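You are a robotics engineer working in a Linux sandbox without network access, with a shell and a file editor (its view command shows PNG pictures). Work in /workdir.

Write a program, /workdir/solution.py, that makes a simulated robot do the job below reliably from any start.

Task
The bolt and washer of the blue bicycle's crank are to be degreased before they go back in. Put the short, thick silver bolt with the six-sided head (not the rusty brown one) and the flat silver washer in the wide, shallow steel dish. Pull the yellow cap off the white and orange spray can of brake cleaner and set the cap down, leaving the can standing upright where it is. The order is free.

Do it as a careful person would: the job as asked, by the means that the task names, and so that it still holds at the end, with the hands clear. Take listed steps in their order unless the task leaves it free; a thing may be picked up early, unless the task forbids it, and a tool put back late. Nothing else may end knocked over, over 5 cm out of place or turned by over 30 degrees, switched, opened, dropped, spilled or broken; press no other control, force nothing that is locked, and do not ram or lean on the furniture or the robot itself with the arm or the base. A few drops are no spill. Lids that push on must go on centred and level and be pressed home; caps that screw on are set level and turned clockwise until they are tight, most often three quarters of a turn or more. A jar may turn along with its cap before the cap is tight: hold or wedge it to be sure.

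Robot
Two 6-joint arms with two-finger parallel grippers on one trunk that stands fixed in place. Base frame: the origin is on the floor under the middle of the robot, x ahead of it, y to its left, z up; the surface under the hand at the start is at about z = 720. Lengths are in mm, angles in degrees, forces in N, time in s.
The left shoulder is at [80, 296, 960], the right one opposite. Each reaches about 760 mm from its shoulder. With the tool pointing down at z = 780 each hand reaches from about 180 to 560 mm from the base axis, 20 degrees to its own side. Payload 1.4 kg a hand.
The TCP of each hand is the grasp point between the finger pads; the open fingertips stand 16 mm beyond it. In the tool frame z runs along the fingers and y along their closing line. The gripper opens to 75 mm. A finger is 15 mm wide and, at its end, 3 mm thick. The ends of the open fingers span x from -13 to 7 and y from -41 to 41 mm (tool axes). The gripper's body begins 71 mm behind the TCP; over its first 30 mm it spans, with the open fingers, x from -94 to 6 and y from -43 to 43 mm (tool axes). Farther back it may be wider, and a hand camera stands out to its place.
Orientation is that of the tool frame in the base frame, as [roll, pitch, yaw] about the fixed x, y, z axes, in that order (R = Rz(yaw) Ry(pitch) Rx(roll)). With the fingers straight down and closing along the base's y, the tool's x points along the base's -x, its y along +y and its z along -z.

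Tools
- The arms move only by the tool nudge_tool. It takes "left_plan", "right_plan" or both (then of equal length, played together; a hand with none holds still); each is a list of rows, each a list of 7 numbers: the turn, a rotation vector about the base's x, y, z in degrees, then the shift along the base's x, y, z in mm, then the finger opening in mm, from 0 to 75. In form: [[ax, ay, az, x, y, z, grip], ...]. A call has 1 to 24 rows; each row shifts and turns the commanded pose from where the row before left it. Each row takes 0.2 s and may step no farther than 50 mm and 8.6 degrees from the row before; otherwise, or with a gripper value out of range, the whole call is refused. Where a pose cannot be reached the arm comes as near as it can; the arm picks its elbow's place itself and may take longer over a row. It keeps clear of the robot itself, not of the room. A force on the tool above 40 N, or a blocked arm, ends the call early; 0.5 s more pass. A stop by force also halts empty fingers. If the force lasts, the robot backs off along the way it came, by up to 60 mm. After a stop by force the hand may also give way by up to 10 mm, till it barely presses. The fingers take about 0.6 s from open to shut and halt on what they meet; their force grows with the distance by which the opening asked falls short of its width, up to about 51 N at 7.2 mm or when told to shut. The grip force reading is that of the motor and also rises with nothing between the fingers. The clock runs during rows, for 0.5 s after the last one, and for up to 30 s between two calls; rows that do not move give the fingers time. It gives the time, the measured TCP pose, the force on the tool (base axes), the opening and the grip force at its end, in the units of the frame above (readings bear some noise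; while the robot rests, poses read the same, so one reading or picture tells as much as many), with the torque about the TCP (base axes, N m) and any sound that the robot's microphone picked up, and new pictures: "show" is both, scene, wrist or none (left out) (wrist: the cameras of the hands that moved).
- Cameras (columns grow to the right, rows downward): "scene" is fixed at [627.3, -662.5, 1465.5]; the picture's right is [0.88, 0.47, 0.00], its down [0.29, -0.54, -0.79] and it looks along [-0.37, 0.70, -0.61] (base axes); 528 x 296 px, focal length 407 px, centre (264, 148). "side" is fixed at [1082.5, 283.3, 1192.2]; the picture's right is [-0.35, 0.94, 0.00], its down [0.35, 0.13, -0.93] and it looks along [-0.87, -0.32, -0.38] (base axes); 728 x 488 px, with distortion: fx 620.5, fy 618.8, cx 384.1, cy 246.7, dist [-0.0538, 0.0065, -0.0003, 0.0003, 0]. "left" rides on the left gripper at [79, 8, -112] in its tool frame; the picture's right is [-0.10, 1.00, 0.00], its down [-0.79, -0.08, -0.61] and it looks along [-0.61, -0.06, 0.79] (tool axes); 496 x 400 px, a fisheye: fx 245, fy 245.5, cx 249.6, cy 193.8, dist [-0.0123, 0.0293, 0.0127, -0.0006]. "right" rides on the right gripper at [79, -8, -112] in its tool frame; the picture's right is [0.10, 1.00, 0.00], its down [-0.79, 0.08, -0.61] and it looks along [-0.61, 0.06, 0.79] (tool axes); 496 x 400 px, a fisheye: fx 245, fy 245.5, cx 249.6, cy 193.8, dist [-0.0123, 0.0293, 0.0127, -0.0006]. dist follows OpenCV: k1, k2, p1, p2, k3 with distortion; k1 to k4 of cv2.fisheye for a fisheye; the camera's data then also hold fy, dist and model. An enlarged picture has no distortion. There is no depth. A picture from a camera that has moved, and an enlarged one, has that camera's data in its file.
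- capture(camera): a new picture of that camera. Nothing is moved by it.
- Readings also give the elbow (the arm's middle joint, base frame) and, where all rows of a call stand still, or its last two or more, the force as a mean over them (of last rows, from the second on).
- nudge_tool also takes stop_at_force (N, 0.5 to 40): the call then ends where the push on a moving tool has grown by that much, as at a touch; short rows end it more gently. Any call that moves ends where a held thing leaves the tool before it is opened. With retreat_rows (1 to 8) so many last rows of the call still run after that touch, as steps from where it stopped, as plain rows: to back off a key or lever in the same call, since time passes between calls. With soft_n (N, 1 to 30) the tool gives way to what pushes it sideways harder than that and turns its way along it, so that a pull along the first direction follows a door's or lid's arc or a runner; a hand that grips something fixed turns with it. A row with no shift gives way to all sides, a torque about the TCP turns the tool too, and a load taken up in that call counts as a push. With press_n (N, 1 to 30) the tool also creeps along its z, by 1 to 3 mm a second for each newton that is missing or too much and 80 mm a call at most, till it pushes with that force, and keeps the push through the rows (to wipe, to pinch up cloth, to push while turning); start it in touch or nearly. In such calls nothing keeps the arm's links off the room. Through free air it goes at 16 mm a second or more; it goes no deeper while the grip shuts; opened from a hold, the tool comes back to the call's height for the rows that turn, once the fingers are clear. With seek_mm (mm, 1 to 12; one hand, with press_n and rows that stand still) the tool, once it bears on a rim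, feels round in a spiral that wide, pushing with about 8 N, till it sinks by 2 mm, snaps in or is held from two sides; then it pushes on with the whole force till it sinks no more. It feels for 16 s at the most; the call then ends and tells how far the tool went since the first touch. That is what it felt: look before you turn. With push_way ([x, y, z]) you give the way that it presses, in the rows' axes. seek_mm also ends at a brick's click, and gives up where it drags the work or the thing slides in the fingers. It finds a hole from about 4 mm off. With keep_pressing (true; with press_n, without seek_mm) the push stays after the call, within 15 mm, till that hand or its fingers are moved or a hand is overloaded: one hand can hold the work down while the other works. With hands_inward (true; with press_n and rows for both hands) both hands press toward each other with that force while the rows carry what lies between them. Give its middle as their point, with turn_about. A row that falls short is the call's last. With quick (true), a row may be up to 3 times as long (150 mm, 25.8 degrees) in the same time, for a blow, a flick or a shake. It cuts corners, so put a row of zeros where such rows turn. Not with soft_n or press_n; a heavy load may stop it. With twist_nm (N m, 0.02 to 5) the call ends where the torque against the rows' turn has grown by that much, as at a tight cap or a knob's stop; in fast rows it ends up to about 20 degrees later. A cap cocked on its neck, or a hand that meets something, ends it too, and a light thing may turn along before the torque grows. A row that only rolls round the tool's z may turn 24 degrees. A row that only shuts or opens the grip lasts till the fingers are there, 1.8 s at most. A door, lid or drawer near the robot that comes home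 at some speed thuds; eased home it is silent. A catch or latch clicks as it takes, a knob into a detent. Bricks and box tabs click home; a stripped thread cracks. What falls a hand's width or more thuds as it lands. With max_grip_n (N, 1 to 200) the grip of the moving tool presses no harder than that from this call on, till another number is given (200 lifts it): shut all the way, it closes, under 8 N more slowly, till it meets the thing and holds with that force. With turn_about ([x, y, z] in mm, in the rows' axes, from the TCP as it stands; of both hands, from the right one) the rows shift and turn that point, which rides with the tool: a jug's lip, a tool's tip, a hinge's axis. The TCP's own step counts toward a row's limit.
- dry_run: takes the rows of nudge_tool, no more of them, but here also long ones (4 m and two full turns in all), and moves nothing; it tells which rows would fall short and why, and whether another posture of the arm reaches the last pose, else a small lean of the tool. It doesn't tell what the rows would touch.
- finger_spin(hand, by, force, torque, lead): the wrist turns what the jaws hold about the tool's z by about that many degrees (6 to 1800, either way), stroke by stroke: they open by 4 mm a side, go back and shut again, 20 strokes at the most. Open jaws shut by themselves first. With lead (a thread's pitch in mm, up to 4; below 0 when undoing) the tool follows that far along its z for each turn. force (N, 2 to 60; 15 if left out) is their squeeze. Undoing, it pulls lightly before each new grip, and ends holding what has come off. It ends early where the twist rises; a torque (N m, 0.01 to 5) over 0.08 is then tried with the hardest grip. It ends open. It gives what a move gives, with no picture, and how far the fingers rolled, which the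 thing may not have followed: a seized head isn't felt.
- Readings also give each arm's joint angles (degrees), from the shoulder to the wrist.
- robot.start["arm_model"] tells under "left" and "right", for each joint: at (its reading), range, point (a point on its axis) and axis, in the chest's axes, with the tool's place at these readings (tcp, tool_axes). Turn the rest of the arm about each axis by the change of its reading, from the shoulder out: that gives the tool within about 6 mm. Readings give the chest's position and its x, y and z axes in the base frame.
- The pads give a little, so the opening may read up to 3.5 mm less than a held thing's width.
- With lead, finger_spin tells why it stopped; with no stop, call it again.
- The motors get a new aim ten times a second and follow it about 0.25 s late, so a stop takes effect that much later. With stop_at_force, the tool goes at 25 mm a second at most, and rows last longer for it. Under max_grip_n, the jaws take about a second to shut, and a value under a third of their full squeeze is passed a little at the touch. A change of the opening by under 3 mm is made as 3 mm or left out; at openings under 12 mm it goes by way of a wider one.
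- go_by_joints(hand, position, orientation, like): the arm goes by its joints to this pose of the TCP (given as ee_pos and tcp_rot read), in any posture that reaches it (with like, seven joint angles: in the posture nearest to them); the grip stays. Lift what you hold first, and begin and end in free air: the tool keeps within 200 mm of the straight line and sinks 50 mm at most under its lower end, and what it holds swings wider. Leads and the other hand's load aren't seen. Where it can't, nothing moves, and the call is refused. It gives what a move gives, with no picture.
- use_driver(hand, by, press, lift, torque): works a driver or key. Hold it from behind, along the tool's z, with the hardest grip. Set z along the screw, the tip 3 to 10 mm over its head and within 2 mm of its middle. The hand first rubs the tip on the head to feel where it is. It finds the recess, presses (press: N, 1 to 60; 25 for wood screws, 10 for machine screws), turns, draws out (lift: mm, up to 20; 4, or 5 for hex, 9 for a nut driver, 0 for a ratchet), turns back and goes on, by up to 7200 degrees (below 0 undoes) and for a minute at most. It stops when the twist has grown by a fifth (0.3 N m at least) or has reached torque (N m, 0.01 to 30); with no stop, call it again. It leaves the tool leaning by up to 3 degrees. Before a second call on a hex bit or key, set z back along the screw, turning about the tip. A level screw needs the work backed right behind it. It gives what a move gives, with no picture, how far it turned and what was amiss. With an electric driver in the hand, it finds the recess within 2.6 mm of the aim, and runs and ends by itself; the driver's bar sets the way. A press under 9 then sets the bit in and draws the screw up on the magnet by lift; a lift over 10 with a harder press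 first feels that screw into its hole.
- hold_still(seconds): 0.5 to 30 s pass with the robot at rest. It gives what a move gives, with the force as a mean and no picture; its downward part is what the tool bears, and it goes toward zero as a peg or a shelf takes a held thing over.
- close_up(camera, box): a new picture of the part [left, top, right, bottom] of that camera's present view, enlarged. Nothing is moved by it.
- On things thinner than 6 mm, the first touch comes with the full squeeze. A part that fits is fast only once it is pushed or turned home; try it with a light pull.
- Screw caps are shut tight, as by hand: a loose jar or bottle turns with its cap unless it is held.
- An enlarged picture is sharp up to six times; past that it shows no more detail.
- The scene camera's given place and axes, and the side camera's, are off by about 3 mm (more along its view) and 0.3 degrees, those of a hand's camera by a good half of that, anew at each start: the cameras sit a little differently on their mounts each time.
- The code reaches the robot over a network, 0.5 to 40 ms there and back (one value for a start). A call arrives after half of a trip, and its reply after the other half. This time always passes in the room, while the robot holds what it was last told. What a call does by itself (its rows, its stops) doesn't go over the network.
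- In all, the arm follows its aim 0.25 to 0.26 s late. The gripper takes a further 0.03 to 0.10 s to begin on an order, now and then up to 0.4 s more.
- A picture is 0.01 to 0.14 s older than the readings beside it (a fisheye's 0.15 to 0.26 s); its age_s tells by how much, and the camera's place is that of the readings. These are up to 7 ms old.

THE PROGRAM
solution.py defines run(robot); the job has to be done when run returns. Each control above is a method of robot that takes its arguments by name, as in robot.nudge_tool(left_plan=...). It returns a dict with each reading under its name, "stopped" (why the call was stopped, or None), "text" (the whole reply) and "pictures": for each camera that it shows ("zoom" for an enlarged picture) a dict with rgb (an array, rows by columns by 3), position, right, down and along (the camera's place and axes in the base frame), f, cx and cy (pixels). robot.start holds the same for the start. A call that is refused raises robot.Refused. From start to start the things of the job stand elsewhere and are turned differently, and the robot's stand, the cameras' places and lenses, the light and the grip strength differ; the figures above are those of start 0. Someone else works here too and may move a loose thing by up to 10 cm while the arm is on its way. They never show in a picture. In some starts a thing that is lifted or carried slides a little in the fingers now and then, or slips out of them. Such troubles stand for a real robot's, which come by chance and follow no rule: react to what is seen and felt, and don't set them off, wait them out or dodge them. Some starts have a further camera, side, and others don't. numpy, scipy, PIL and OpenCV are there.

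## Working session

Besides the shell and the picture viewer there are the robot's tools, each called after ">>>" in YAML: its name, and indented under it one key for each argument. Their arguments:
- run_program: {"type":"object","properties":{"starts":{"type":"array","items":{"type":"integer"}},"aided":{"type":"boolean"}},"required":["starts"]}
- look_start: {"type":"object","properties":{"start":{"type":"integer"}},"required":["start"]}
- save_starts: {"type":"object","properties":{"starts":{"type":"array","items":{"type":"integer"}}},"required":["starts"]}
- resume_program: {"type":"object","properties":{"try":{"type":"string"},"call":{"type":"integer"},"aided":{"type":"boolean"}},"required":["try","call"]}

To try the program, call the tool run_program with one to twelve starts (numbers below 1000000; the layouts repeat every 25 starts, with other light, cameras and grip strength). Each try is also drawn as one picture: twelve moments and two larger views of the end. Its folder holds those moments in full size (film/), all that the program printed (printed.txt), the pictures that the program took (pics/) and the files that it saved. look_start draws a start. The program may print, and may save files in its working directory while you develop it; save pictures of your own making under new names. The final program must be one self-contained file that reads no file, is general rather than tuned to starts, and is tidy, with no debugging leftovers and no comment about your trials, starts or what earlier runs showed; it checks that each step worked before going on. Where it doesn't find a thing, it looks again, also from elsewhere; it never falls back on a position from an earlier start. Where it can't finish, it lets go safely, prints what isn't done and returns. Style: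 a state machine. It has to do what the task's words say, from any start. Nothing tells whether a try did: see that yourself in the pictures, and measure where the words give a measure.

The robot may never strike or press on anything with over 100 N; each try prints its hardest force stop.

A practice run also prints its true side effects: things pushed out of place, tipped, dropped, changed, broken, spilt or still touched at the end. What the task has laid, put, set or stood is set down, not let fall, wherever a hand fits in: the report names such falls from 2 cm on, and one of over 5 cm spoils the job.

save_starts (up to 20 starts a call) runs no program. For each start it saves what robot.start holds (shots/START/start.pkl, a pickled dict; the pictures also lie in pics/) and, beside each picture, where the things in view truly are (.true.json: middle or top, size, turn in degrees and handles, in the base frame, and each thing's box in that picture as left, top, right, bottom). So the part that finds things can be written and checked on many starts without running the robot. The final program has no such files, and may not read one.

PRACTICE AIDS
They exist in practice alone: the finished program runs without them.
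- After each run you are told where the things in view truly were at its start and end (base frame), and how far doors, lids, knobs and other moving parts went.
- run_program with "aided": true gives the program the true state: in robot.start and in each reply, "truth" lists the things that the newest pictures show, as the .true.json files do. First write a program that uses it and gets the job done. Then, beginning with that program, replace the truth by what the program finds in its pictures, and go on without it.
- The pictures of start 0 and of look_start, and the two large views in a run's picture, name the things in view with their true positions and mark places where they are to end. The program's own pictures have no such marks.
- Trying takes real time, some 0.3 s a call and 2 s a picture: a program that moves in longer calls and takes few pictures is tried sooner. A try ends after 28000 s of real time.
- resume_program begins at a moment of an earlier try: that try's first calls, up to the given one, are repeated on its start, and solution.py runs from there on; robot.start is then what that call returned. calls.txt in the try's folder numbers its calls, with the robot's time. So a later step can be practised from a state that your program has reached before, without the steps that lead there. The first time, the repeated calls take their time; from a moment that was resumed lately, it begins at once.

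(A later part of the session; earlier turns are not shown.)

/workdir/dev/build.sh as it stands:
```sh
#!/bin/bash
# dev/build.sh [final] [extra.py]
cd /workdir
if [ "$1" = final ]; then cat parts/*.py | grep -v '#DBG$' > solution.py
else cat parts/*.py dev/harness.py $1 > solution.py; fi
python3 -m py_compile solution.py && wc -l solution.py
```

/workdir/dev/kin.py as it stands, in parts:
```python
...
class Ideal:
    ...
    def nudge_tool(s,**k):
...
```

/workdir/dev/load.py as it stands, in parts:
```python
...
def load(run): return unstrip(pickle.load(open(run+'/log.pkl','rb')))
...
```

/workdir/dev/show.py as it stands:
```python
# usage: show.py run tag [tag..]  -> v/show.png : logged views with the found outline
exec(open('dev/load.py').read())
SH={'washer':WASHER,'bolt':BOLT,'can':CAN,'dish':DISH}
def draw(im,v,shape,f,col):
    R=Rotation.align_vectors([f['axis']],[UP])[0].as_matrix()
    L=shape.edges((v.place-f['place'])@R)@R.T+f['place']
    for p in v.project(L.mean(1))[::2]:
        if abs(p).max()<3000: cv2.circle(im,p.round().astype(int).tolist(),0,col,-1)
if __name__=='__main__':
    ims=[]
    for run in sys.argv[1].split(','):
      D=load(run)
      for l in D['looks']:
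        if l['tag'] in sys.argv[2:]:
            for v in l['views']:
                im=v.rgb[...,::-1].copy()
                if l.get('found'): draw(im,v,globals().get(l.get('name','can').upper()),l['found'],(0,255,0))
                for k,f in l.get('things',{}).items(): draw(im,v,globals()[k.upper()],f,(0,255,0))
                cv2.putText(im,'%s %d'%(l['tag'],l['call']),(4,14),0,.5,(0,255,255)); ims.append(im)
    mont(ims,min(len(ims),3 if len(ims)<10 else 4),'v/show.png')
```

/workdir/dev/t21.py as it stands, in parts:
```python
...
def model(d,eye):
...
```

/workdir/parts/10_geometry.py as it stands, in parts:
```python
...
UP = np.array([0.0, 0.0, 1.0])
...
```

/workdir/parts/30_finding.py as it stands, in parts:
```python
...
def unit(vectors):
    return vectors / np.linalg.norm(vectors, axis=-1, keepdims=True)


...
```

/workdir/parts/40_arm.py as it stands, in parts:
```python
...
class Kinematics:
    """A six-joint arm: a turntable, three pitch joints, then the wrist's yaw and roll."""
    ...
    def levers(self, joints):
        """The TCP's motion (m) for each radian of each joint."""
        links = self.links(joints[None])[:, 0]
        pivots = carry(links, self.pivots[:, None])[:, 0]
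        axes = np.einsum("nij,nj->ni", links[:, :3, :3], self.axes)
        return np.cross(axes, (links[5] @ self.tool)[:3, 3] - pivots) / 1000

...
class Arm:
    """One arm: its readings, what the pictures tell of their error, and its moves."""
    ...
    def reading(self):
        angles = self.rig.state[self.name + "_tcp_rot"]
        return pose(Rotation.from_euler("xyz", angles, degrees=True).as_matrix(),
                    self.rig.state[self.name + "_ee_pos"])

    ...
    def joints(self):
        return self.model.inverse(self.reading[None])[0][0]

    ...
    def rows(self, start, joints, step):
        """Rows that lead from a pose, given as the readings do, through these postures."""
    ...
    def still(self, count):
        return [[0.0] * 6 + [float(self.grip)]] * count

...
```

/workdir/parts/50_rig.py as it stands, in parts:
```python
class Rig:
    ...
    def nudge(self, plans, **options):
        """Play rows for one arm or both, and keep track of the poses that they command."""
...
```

```bash
cd /workdir && cat > /tmp/mk12.py <<'EOF'
import pickle,sys,json
s=pickle.load(open('/workdir/shots/%s/start.pkl'%sys.argv[1],'rb'))
print("MODEL=",repr(json.loads(json.dumps(s['arm_model'],default=lambda o:o.tolist()))))
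print("CHESTP=",repr([float(x) for x in s['chest position']]))
EOF
python3 /tmp/mk12.py 7 > dev/model7.py
cat > dev/e12_base.py <<'EOF'
class MiniRig(Rig):
    def __init__(s,robot):
        s.robot,s.state=robot,dict(robot.start)
        s.left,s.right=[Arm.__new__(Arm) for _ in range(2)]; s.arms=(s.left,s.right)
        for a,n in zip(s.arms,("left","right")):
            a.rig,a.name,a.side=s,n,1 if n=="left" else -1
            a.model=Kinematics(MODEL[n],np.array(CHESTP)); a.offsets,a.frame=np.zeros(6),np.eye(4); a.sightings=[]
            a.aim,a.grip,a.load=a.modelled,0.0,np.zeros((0,4))
def show(rig,tag):
    st=rig.state
    print(tag,*["| %s %s %s F%s M%s w%.1f"%(n[0],np.array(st[n+"_ee_pos"]),np.array(st[n+"_tcp_rot"]),np.array(st[n+"_ft_force"]),np.array(st[n+"_moment"]),st[n+"_gripper_width"]) for n in("left","right")], st["stopped"] or "", [l for l in st["text"].splitlines() if "heard" in l or "press" in l])
def wrench(arm,joints,force,torque):
    links=arm.model.links(joints[None])[:,0]
    axes=np.einsum("nij,nj->ni",links[:,:3,:3],arm.model.axes)
    asked=joints+np.degrees((arm.model.levers(joints)@force+axes@torque)/arm.STIFFNESS)
    return arm.rows(arm.aim,asked[None],10.0)+arm.still(1)
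EOF
cat > dev/e12.py <<'EOF'
def MAIN(robot):
    rig=MiniRig(robot); holder,arm=rig.left,rig.right
    show(rig,"start")
    # a stop-free way to know the command: press with keep_pressing
    for k in range(2):
        r=robot.nudge_tool(left_plan=holder.still(12),press_n=12,push_way=[0,0,-1],keep_pressing=True); rig.state.update(r); show(rig,"hold"); 
    print(r["text"][-600:])
    for k in range(4):
        r=robot.nudge_tool(right_plan=arm.still(12),press_n=14,push_way=[0,0,1]); rig.state.update(r); show(rig,"pull")
        if "pop" in r["text"]: break
    print(r["text"][-600:])
    r=robot.hold_still(seconds=1); rig.state.update(r); show(rig,"after")
EOF
cat dev/model7.py dev/e12_base.py dev/e12.py > /tmp/x.py; dev/build.sh /tmp/x.py
```

```text
1853 solution.py
```

>>> resume_program:
  try: "025_start7"
  call: 334

```text
start 7: the program ran to its end; ended at 344 s after 4 calls; force stops 0; side effects: lubricant can is still touched; lubricant can/cap is still touched; picture: runs/026_start7/film.png
truly, at the start (base frame, mm): crank bolt middle [559.0, -217.0, 732.0], turned 20.0 degrees; parts dish middle [471.0, 198.0, 741.0], turned 155.0 degrees; 22 mm washer middle [389.0, 15.0, 721.0], turned 23.0 degrees; brake cleaner can middle [666.0, -16.0, 801.0], turned 120.0 degrees; open tin middle [380.0, -540.0, 757.0], turned -90.0 degrees; pedal middle [463.0, -691.0, 730.0], turned -10.0 degrees; pedal platform middle [460.0, -704.0, 730.0], turned to 0.0 degrees (shut 0.0, open 360.0); lid middle [666.0, -16.0, 873.0], turned 120.0 degrees
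truly, at the end (base frame, mm): crank bolt middle [479.0, 216.0, 742.0], turned -22.0 degrees; parts dish middle [471.0, 198.0, 741.0], turned 155.0 degrees; 22 mm washer middle [452.0, 197.0, 735.0], turned 47.0 degrees; brake cleaner can middle [673.0, -27.0, 802.0], turned 116.0 degrees; lid middle [667.0, -18.0, 919.0], turned 120.0 degrees; steel pin middle [779.0, 1.0, 723.0], turned -177.0 degrees; screwdriver middle [758.0, 160.0, 728.0], turned -152.0 degrees; crank dust cap middle [842.0, 34.0, 724.0], turned -90.0 degrees; 10 mm spanner middle [830.0, 78.0, 723.0], turned 152.0 degrees; pliers handle middle [727.0, -214.0, 725.0], turned to 0.0 degrees (shut 0.0, open 28.0); socket wrench middle [853.0, -72.0, 730.0], turned -168.0 degrees; crank dust cap middle [850.0, 100.0, 724.0], turned -90.0 degrees; black pliers middle [725.0, -225.0, 725.0], turned 10.0 degrees; steel pipe middle [897.0, -134.0, 732.0], turned -157.0 degrees; rusty bolt middle [913.0, 51.0, 726.0], turned -90.0 degrees; pliers handle middle [718.0, -270.0, 726.0], turned to 0.0 degrees (shut 0.0, open 28.0)
truly, parts that move: pedal platform turns from 0 (shut) to 360 (open) degrees: 0 at the start, 0 to 0 on the way, 0 at the end; pliers handle turns from 0 (shut) to 28 (open) degrees: 0 at the start, 0 to 0 on the way, 0 at the end; pliers handle turns from 0 (shut) to 28 (open) degrees: 0 at the start, 0 to 0 on the way, 0 at the end; pliers handle turns from 0 (shut) to 28 (open) degrees: 0 at the start, 0 to 0 on the way, 0 at the end
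start | l [660.1 -11.4 823.7] [-161.3   79.   127.6] F[-2.2  1.5  2.2] M[ 0.02  0.05 -0.03] w64.9 | r [674.9 -22.4 875.7] [-179.8   83.9 -107.9] F[-6.2 -1.8  1.8] M[-0.03 -0.04 -0.02] w64.8  []
hold | l [665.5 -15.8 820.7] [-155.2   81.4  132.5] F[-12.8   4.8  12. ] M[0.14 0.56 0.21] w64.9 | r [678.7 -26.  875.5] [-178.5   83.8 -107.8] F[-5.6 -2.4  2. ] M[ 0.11 -0.03 -0.09] w64.8  ['left_still pressing with: 12']
hold | l [667.5 -18.  819.7] [-149.7   82.9  136.7] F[-7.5  4.9 12.8] M[0.04 0.83 0.08] w64.9 | r [680.3 -28.1 875.5] [-178.3   83.8 -107.9] F[-7.5 -2.9  2.3] M[ 0.1   0.01 -0.13] w64.8  ['left_still pressing with: 12']
t_joint angles: [16.1, 83.2, 0.0, 42.7, -24.6, 32.9, -6.0]
left_elbow: [330.9, 221.8, 991.1]
right_ee_pos: [680.3, -28.1, 875.5]
right_tcp_rot: [-178.3, 83.8, -107.9]
right_ft_force: [-7.5, -2.9, 2.3]
right_mean force: [-6.29, -2.79, 2.17]
right_moment: [0.1, 0.01, -0.13]
right_gripper_width: 64.8
right_grasp_force: 51.9
right_joint angles: [12.0, 71.8, 0.0, 52.8, -22.9, 32.3, -10.2]
right_elbow: [325.1, -242.9, 1042.0]
left joints allow a turn about the tool's z of: [100.0, -30.0]
chest position: [-0.3, -0.1, 960.1]
chest axes: [[1.0, 0.0, 0.0003], [0.0, 1.0, -0.0001], [-0.0003, 0.0001, 1.0]]
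pull | l [667.4 -21.3 819.5] [-155.4   84.6  129.9] F[-12.    5.8  15. ] M[ 0.06  0.81 -0.11] w64.9 | r [675.6 -23.6 920.4] [ 167.6   82.5 -121. ] F[ 1.1 -1.8 -2.5] M[-0.01 -0.08 -0.05] w64.8  ['left_still pressing with: 12', 'heard: pop']
s: [16.2, 84.9, 0.0, 40.8, -26.4, 31.7, -5.7]
left_elbow: [332.1, 221.0, 984.1]
right_ee_pos: [675.6, -23.6, 920.4]
right_tcp_rot: [167.6, 82.5, -121.0]
right_ft_force: [1.1, -1.8, -2.5]
right_mean force: [1.26, -0.18, -3.81]
right_moment: [-0.01, -0.08, -0.05]
right_gripper_width: 64.8
right_grasp_force: 52.6
right_joint angles: [12.4, 67.0, 0.0, 50.6, -13.5, 31.7, -10.4]
right_elbow: [317.0, -243.0, 1062.9]
right joints allow a turn about the tool's z of: [50.0, -100.0]
chest position: [-0.3, 0.0, 960.1]
chest axes: [[1.0, 0.0, 0.0003], [0.0, 1.0, -0.0001], [-0.0003, 0.0001, 1.0]]
heard: pop
after | l [667.8 -22.3 819.5] [-157.8   85.   127.2] F[-13.5   6.1  15.9] M[ 0.05  0.88 -0.1 ] w64.9 | r [675.5 -23.6 922.5] [ 168.7   82.6 -119.8] F[ 4.4  1.5 -2.7] M[ 0.02 -0.08 -0.09] w64.8  ['left_still pressing with: 12']
calls 4, robot time 344, real 19, cpu 0
```

```bash
cd /workdir && cat > dev/e13.py <<'EOF'
def MAIN(robot):
    rig=MiniRig(robot); holder,arm=rig.left,rig.right
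    show(rig,"start")
    hj,aj=holder.joints,arm.joints
    way=unit(arm.reading[:3,2]*(1,1,0)); side=np.cross(UP,way)
    axis={"roll":way,"nroll":-way,"pitch":side,"npitch":-side,"twist":UP}[MODE]
    for f,t in [(2,0),(4,0)]+[(4,t) for t in np.arange(0.1,1.21,0.1)]:
        plans={holder:wrench(holder,hj,-(f+1)*UP,-t*axis),arm:wrench(arm,aj,f*UP,t*axis)}
        n=max(map(len,plans.values())); plans={a:r+a.still(n-len(r)) for a,r in plans.items()}
        rig.nudge(plans); show(rig,"f%.0f t%.1f"%(f,t))
        if "pop" in rig.state["text"]: break
    r=robot.hold_still(seconds=1); rig.state.update(r); show(rig,"after")
EOF
(cat dev/model7.py dev/e12_base.py; echo 'MODE="roll"'; cat dev/e13.py) > /tmp/x.py; dev/build.sh /tmp/x.py
```

```text
1854 solution.py
```

>>> resume_program:
  try: "025_start7"
  call: 334

```text
start 7: the program ran to its end; ended at 342 s after 7 calls; force stops 0; side effects: lubricant can is still touched; lubricant can/cap is still touched; picture: runs/027_start7/film.png
truly, at the start (base frame, mm): crank bolt middle [559.0, -217.0, 732.0], turned 20.0 degrees; parts dish middle [471.0, 198.0, 741.0], turned 155.0 degrees; 22 mm washer middle [389.0, 15.0, 721.0], turned 23.0 degrees; brake cleaner can middle [666.0, -16.0, 801.0], turned 120.0 degrees; open tin middle [380.0, -540.0, 757.0], turned -90.0 degrees; pedal middle [463.0, -691.0, 730.0], turned -10.0 degrees; pedal platform middle [460.0, -704.0, 730.0], turned to 0.0 degrees (shut 0.0, open 360.0); lid middle [666.0, -16.0, 873.0], turned 120.0 degrees
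truly, at the end (base frame, mm): crank bolt middle [479.0, 216.0, 742.0], turned -22.0 degrees; parts dish middle [471.0, 198.0, 741.0], turned 155.0 degrees; 22 mm washer middle [452.0, 197.0, 735.0], turned 47.0 degrees; brake cleaner can middle [666.0, -17.0, 801.0], turned 120.0 degrees; lid middle [667.0, -16.0, 876.0], turned 120.0 degrees; steel pin middle [779.0, 1.0, 723.0], turned -177.0 degrees; screwdriver middle [758.0, 160.0, 728.0], turned -152.0 degrees; crank dust cap middle [842.0, 34.0, 724.0], turned -90.0 degrees; 10 mm spanner middle [830.0, 78.0, 723.0], turned 152.0 degrees; crank dust cap middle [850.0, 100.0, 724.0], turned -90.0 degrees; pliers handle middle [727.0, -214.0, 725.0], turned to 0.0 degrees (shut 0.0, open 28.0); socket wrench middle [853.0, -72.0, 730.0], turned -168.0 degrees; black pliers middle [725.0, -225.0, 725.0], turned 10.0 degrees; rusty bolt middle [913.0, 51.0, 726.0], turned -90.0 degrees; steel pipe middle [897.0, -134.0, 732.0], turned -157.0 degrees; pliers handle middle [718.0, -270.0, 726.0], turned to 0.0 degrees (shut 0.0, open 28.0)
truly, parts that move: pedal platform turns from 0 (shut) to 360 (open) degrees: 0 at the start, 0 to 0 on the way, 0 at the end; pliers handle turns from 0 (shut) to 28 (open) degrees: 0 at the start, 0 to 0 on the way, 0 at the end; pliers handle turns from 0 (shut) to 28 (open) degrees: 0 at the start, 0 to 0 on the way, 0 at the end
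start | l [660.1 -11.4 823.7] [-161.3   79.   127.6] F[-2.2  1.5  2.2] M[ 0.02  0.05 -0.03] w64.9 | r [674.9 -22.4 875.7] [-179.8   83.9 -107.9] F[-6.2 -1.8  1.8] M[-0.03 -0.04 -0.02] w64.8  []
f2 t0.0 | l [660.2 -11.4 822.2] [-161.    78.7  128. ] F[-6.6  2.   5.9] M[-0.01 -0.08  0.03] w64.9 | r [675.2 -22.3 876.4] [-178.6   84.  -106.7] F[-0.1 -0.3 -0.2] M[-0.08  0.09  0.06] w64.8  []
f4 t0.0 | l [660.1 -11.3 821.1] [-160.9   78.6  128.1] F[-6.9  3.5  6.9] M[-0.2  -0.14  0.01] w64.9 | r [675.5 -22.2 876.9] [-176.4   84.  -104.5] F[ 1.  -0.5 -2.3] M[-0.06  0.01  0.01] w64.8  []
f4 t0.1 | l [660.2 -11.3 821.3] [-160.8   78.7  128.1] F[-5.6  2.9  6.8] M[ 0.15 -0.01 -0.04] w64.9 | r [675.3 -22.2 876.8] [-177.6   84.  -105.6] F[ 2.8 -0.2 -2.8] M[-0.1   0.03  0.05] w64.8  []
f4 t0.2 | l [660.5 -11.4 821.4] [-161.4   78.7  127.6] F[-1.3  1.4  5.8] M[-0.04  0.12  0.  ] w64.9 | r [675.3 -22.3 876.6] [-178.8   84.  -106.9] F[ 1.   0.5 -2.8] M[-0.05 -0.15  0.09] w64.8  []
f4 t0.3 | l [660.6 -11.4 821.5] [-161.5   78.8  127.5] F[-3.1  2.1  6.7] M[0.12 0.17 0.01] w64.9 | r [675.2 -22.3 876.8] [-178.7   84.  -106.8] F[ 4.8  0.5 -3.3] M[-0.15 -0.08  0.06] w64.8  []
f4 t0.4 | l [660.7 -11.2 821.6] [-162.2   78.9  126.7] F[-2.1  1.6  6.1] M[-0.08  0.24  0.  ] w64.9 | r [675.7 -22.2 879.4] [ 170.5   84.2 -117.8] F[ 1.5 -0.7 -2.4] M[-0.06  0.01  0.06] w64.8  ['heard: pop']
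after | l [660.6 -11.3 821.6] [-162.2   78.9  126.7] F[-3.6  0.9  6.1] M[-0.07  0.27 -0.01] w64.9 | r [675.6 -22.2 879.6] [ 169.    84.2 -119.3] F[ 0.9  0.3 -2.1] M[-0.07  0.05 -0.04] w64.8  []
calls 7, robot time 342, real 13, cpu 1
```

```bash
cd /workdir && cat dev/show2.py; grep -n "aim \|TROUBLE\|heard" runs/025_start7/trace.txt | cut -c1-170
```

```text
import sys; __name__='m'
exec(open('dev/show.py').read())
run,tags,lo,hi=sys.argv[1],sys.argv[2].split(','),int(sys.argv[3]),int(sys.argv[4]); ims=[]
for l in load(run)['looks']:
    if l['tag'] in tags and lo<=l['call']<=hi:
        for v in l['views']:
            im=v.rgb[...,::-1].copy()
            if l.get('found'): draw(im,v,globals().get(l.get('name','can').upper()),l['found'],(0,255,0))
            for k,f in l.get('things',{}).items(): draw(im,v,globals()[k.upper()],f,(0,255,0))
            cv2.putText(im,'%s %d'%(l['tag'],l['call']),(4,14),0,.5,(0,255,255)); ims.append(im)
mont(ims,min(len(ims),3 if len(ims)<10 else 4),'v/show.png')
193:[157 137] TROUBLE the bolt is not where it was
385:[299 298] aim left True <[668.4 -12.7 808. ] fit 0.71> [2. 1. 0.]
400:[306 305] aim left True <[668.4 -14.7 808. ] fit 0.75> [ 2. -1.  0.]
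423:[317 317] aim right False <[668.4  -2.7 808. ] fit 0.68> [ 0. 12.  0.]
442:[326 326] aim right False <[665.4 -10.7 802. ] fit 0.73> [-3.  4. -6.]
471:[345 348] TROUBLE a move was stopped: stopped in row 3 (left hand): the arm was blocked; the commanded pose is now the measured one
563:[436 408] aim right True <[668.4 -11.7 808. ] fit 0.70> [2. 1. 0.]
580:[444 416] aim right True <[667.4 -13.7 808. ] fit 0.75> [ 1. -1.  0.]
603:[455 428] aim left False <[669.4 -17.7 808. ] fit 0.68> [ 2. -4.  0.]
620:[463 435] aim left False <[665.4 -12.7 802. ] fit 0.73> [-2.  1. -6.]
648:[482 457]    nudge right 3 [672.8 -24.8 814.5] F [4.3 1.1 0.6] w 65.10 g 51.30 stopped in row 3 (right hand): the arm was blocked; the commanded pose is now the measu
649:[482 457] TROUBLE a move was stopped: stopped in row 3 (right hand): the arm was blocked; the commanded pose is now the measured one
656:[488 466]    nudge left 3 [670.2  -9.2 940.4] F [ 2.1  0.1 -0.7] w 75.00 g 0.10  heard: thud
737:[570 518] aim left True <[668.4 -16.7 808. ] fit 0.51> [ 1. -3.  0.]
754:[578 525] aim left True <[667.4 -13.7 808. ] fit 0.67> [0. 0. 0.]
777:[589 536] aim right False <[666.4 -14.7 802. ] fit 0.34> [-1. -1. -6.]
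778:[589 536] TROUBLE the can is not where it was
875:[682 598] aim right True <[671.4  -1.7 808. ] fit 0.47> [ 5. 12.  0.]
894:[691 606] aim right True <[666.4 -10.7 808. ] fit 0.59> [0. 3. 0.]
915:[701 617] aim left True <[665.4  -4.7 808. ] fit 0.24> [-1.  6.  0.]
916:[701 617] TROUBLE the can is not where it was
1005:[788 679] aim right True <[667.4  -3.7 808. ] fit 0.49> [ 2. 10.  0.]
1024:[797 687] aim right True <[666.4 -11.7 808. ] fit 0.57> [1. 2. 0.]
1045:[807 698] aim left False <[667.4 -15.7 804. ] fit 0.46> [ 1. -4. -4.]
1062:[815 705] aim left False <[665.4 -18.7 804. ] fit 0.56> [-1. -7. -4.]
1081:[824 716] TROUBLE the left hand missed the can
1175:[913 782] aim left True <[665.4 -15.7 808. ] fit 0.48> [ 0. -2.  0.]
1192:[921 790] aim left True <[665.4 -15.7 808. ] fit 0.66> [ 0. -2.  0.]
1215:[932 801] aim right False <[664.4 -10.7 804. ] fit 0.40> [-1.  5. -4.]
1232:[940 809] aim right False <[663.4  -8.7 804. ] fit 0.50> [-2.  7. -4.]
1251:[949 819] TROUBLE the right hand missed the can
1341:[1042 885] aim left True <[664.4 -14.7 808. ] fit 0.52> [ 2. -1.  0.]
1358:[1050 892] aim left True <[663.4 -13.7 808. ] fit 0.63> [1. 0. 0.]
1381:[1061 904] aim right True <[661.4 -15.7 808. ] fit 0.36> [-2. -2.  0.]
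1382:[1061 904] TROUBLE the can is not where it was
```

```bash
cd /workdir && python3 dev/show2.py runs/025_start7 aim 290 830
```

```text
(no output)
```

View /workdir/v/show.png

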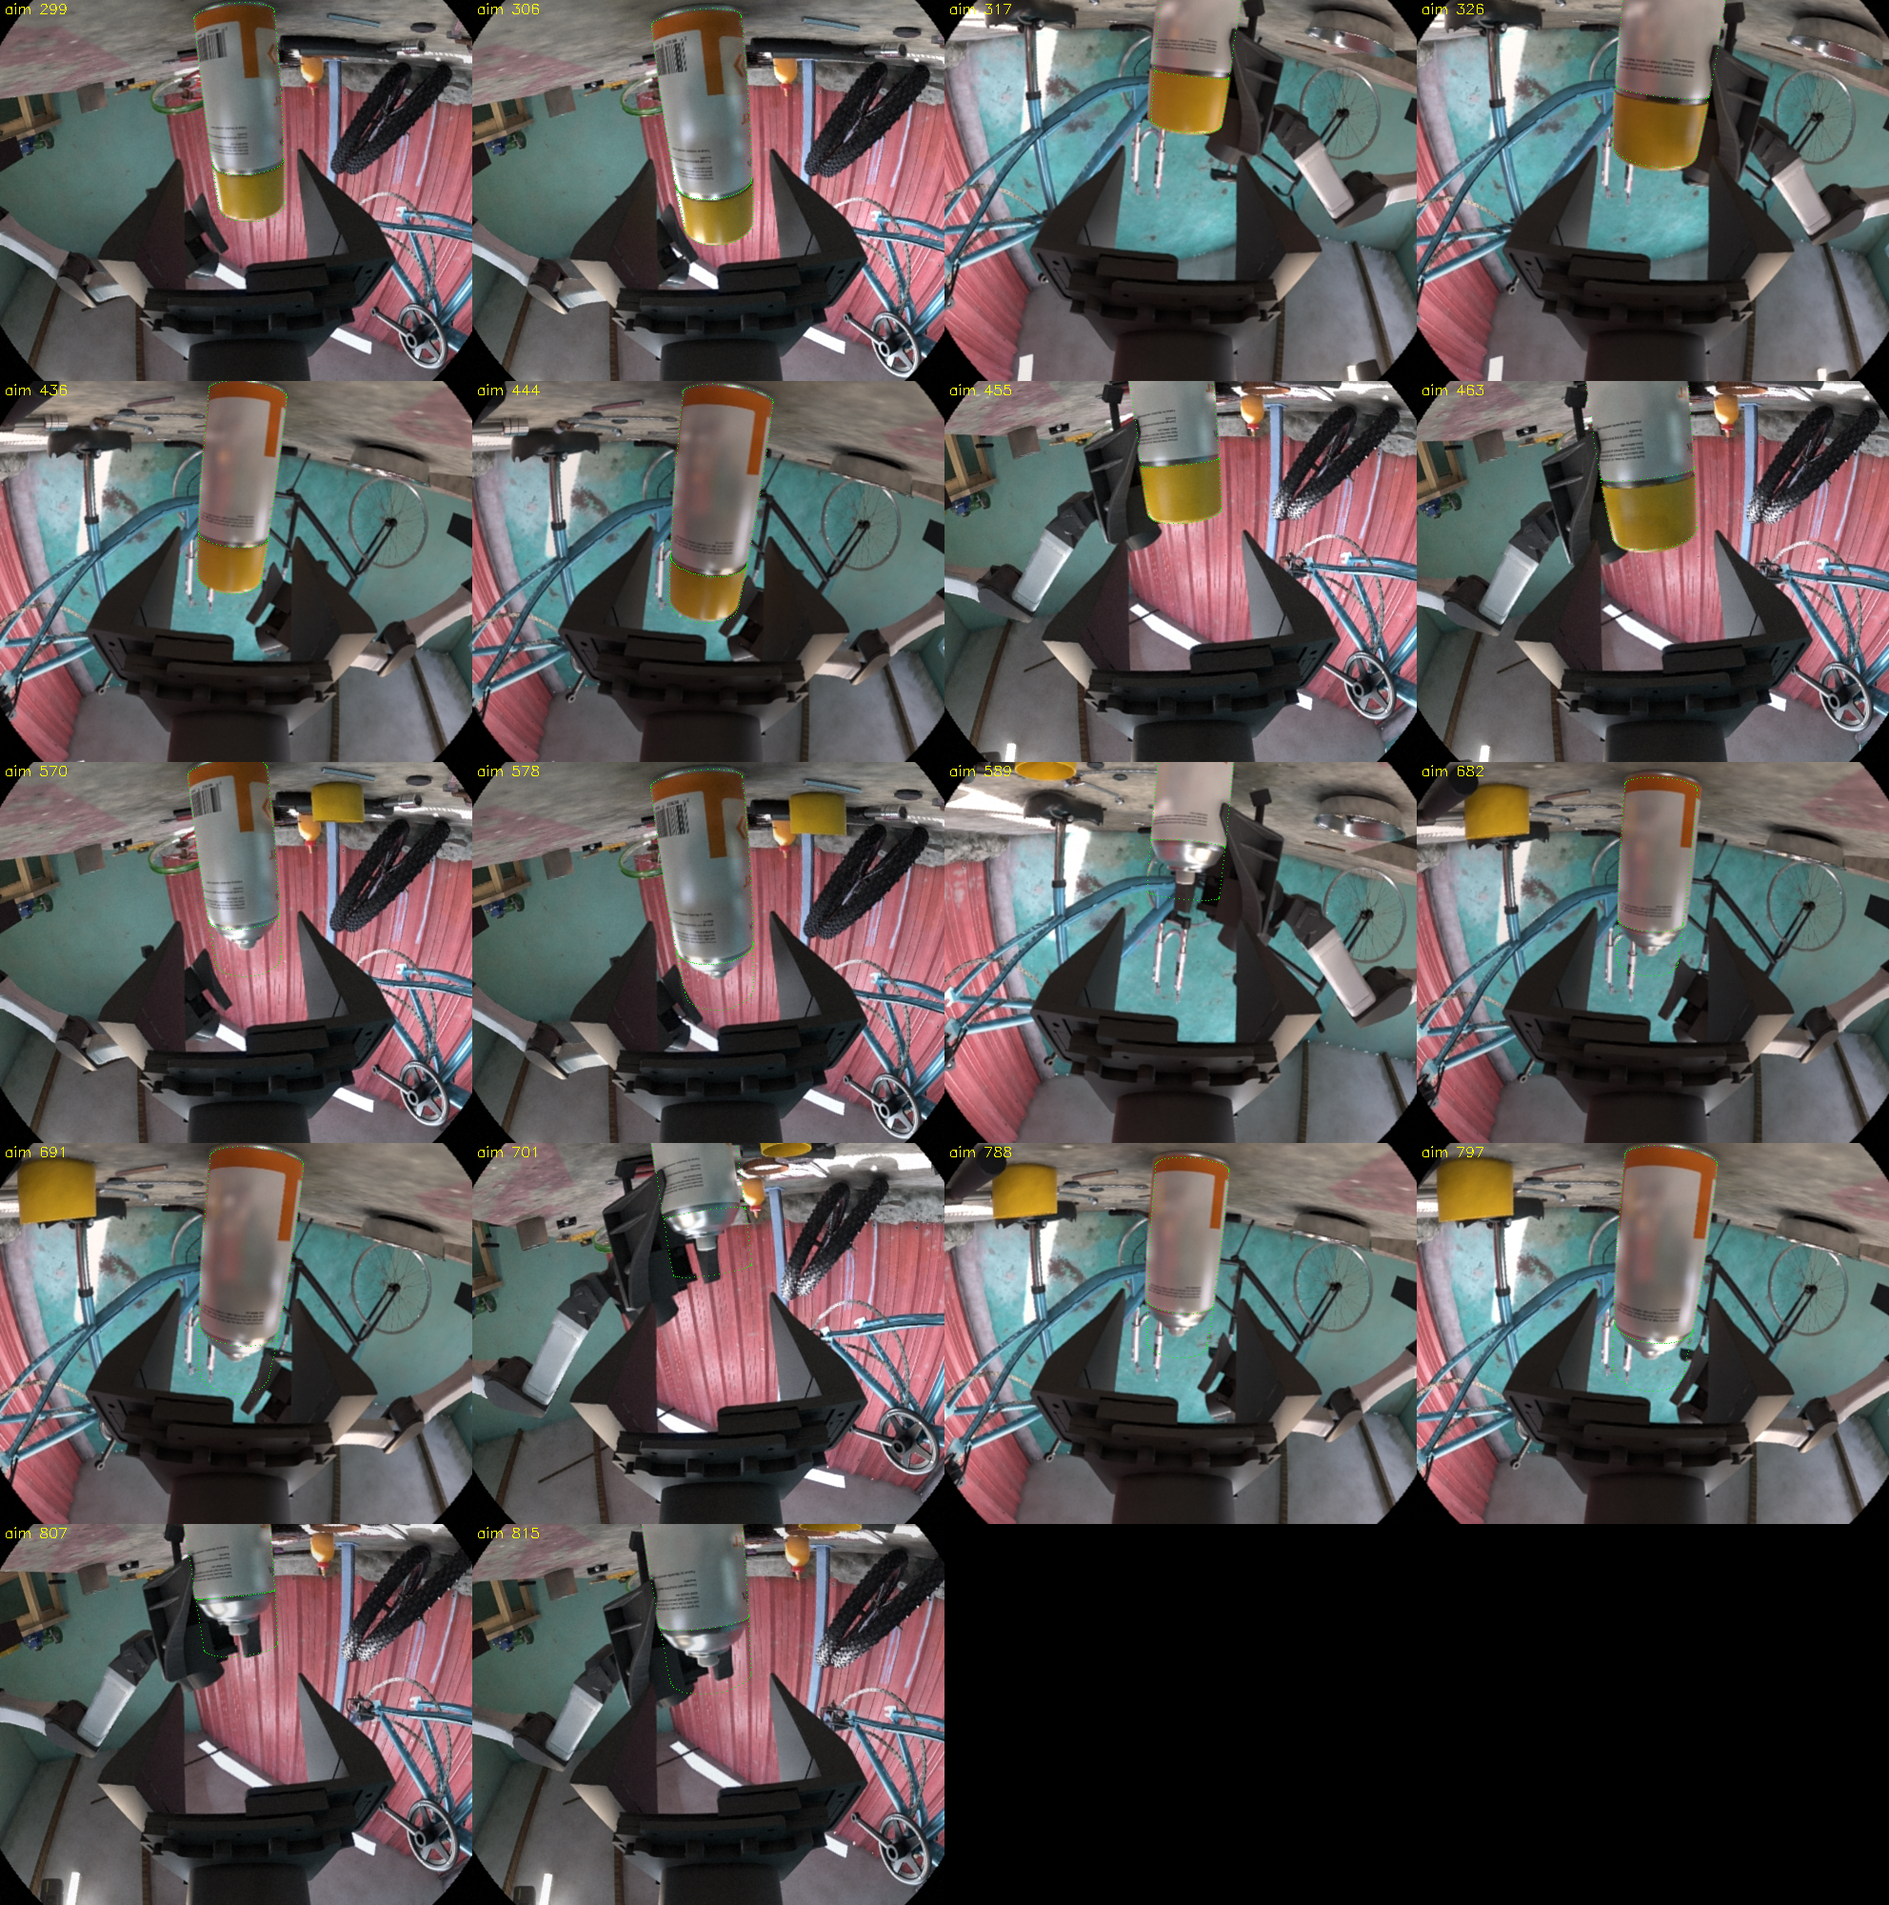

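```bash
cd /workdir && cat runs/025_start30/printed.txt; grep -n "STATE\|TROUBLE\|heard" runs/025_start30/trace.txt | cut -c1-150 | sed -n 1,60p
```

```text
pinch: the fingers missed the washer
pinch: the fingers missed the washer
carry: a move was stopped: stopped in row 1 (left hand): the held thing left the tool; the commanded pose is now the measured one
pull_cap: a move was stopped: stopped in row 3 (left hand): the arm was blocked; the commanded pose is now the measured one
pull_cap: a move was stopped: stopped in row 3 (left hand): the arm was blocked; the commanded pose is now the measured one
Not done: the bolt is not set down in the dish
calls 937, robot time 966, real 2368, cpu 1086
1:[0 0] STATE calibrate
28:[31 22] STATE survey
60:[101 76] STATE choose
61:[101 76] STATE plan_pick
64:[101 76] STATE approach
85:[114 95] STATE pinch
119:[131 110] TROUBLE the fingers missed the washer
120:[131 110] STATE recover
149:[152 127] STATE survey
181:[204 146] STATE choose
182:[204 146] STATE plan_pick
185:[204 146] STATE approach
205:[216 165] STATE pinch
243:[235 181] TROUBLE the fingers missed the washer
244:[235 181] STATE recover
270:[254 198] STATE survey
302:[308 218] STATE choose
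303:[308 218] STATE plan_pick
306:[308 218] STATE approach
326:[320 237] STATE pinch
361:[338 254] STATE carry
375:[346 260] STATE set_down
403:[360 276] STATE check_part
408:[364 276] STATE choose
409:[364 276] STATE plan_pick
412:[364 276] STATE approach
439:[382 291] STATE pinch
475:[400 311] STATE carry
486:[406 315] TROUBLE a move was stopped: stopped in row 1 (left hand): the held thing left the tool; the commanded pose is now the measured one
487:[406 315] STATE recover
488:[407 316]    nudge left 4 [444.5 -52.7 784.7] F [-2.8  1.7 -0.3] w 0.00 g 40.90  heard: thud, thud
509:[422 330] STATE survey
574:[524 465] STATE choose
575:[524 465] STATE plan_cap
578:[524 465] STATE approach_can
590:[531 506] STATE hold_can
628:[549 525] STATE grip_cap
664:[566 542] STATE pull_cap
675:[576 555] TROUBLE a move was stopped: stopped in row 3 (left hand): the arm was blocked; the commanded pose is now the measured one
676:[576 555] STATE recover
712:[602 582] STATE survey
780:[705 719] STATE choose
781:[705 719] STATE plan_cap
784:[705 719] STATE approach_can
795:[711 758] STATE hold_can
837:[732 779] STATE grip_cap
875:[750 798] STATE pull_cap
883:[757 807] TROUBLE a move was stopped: stopped in row 3 (left hand): the arm was blocked; the commanded pose is now the measured one
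884:[757 807] STATE recover
918:[782 835] STATE survey
953:[837 856] STATE choose
954:[837 856] STATE plan_cap
957:[837 856] STATE approach_can
968:[843 866] STATE hold_can
1010:[864 886] STATE grip_cap
1048:[882 904] STATE pull_cap
1058:[892 916]    nudge left 3 [700.1 -31.8 966.7] F [11.3 -3.8 -1.2] w 65.30 g 0.30  heard: pop
1060:[892 916] STATE lift_cap
1076:[903 933] STATE carry
1090:[911 938] STATE set_down
```

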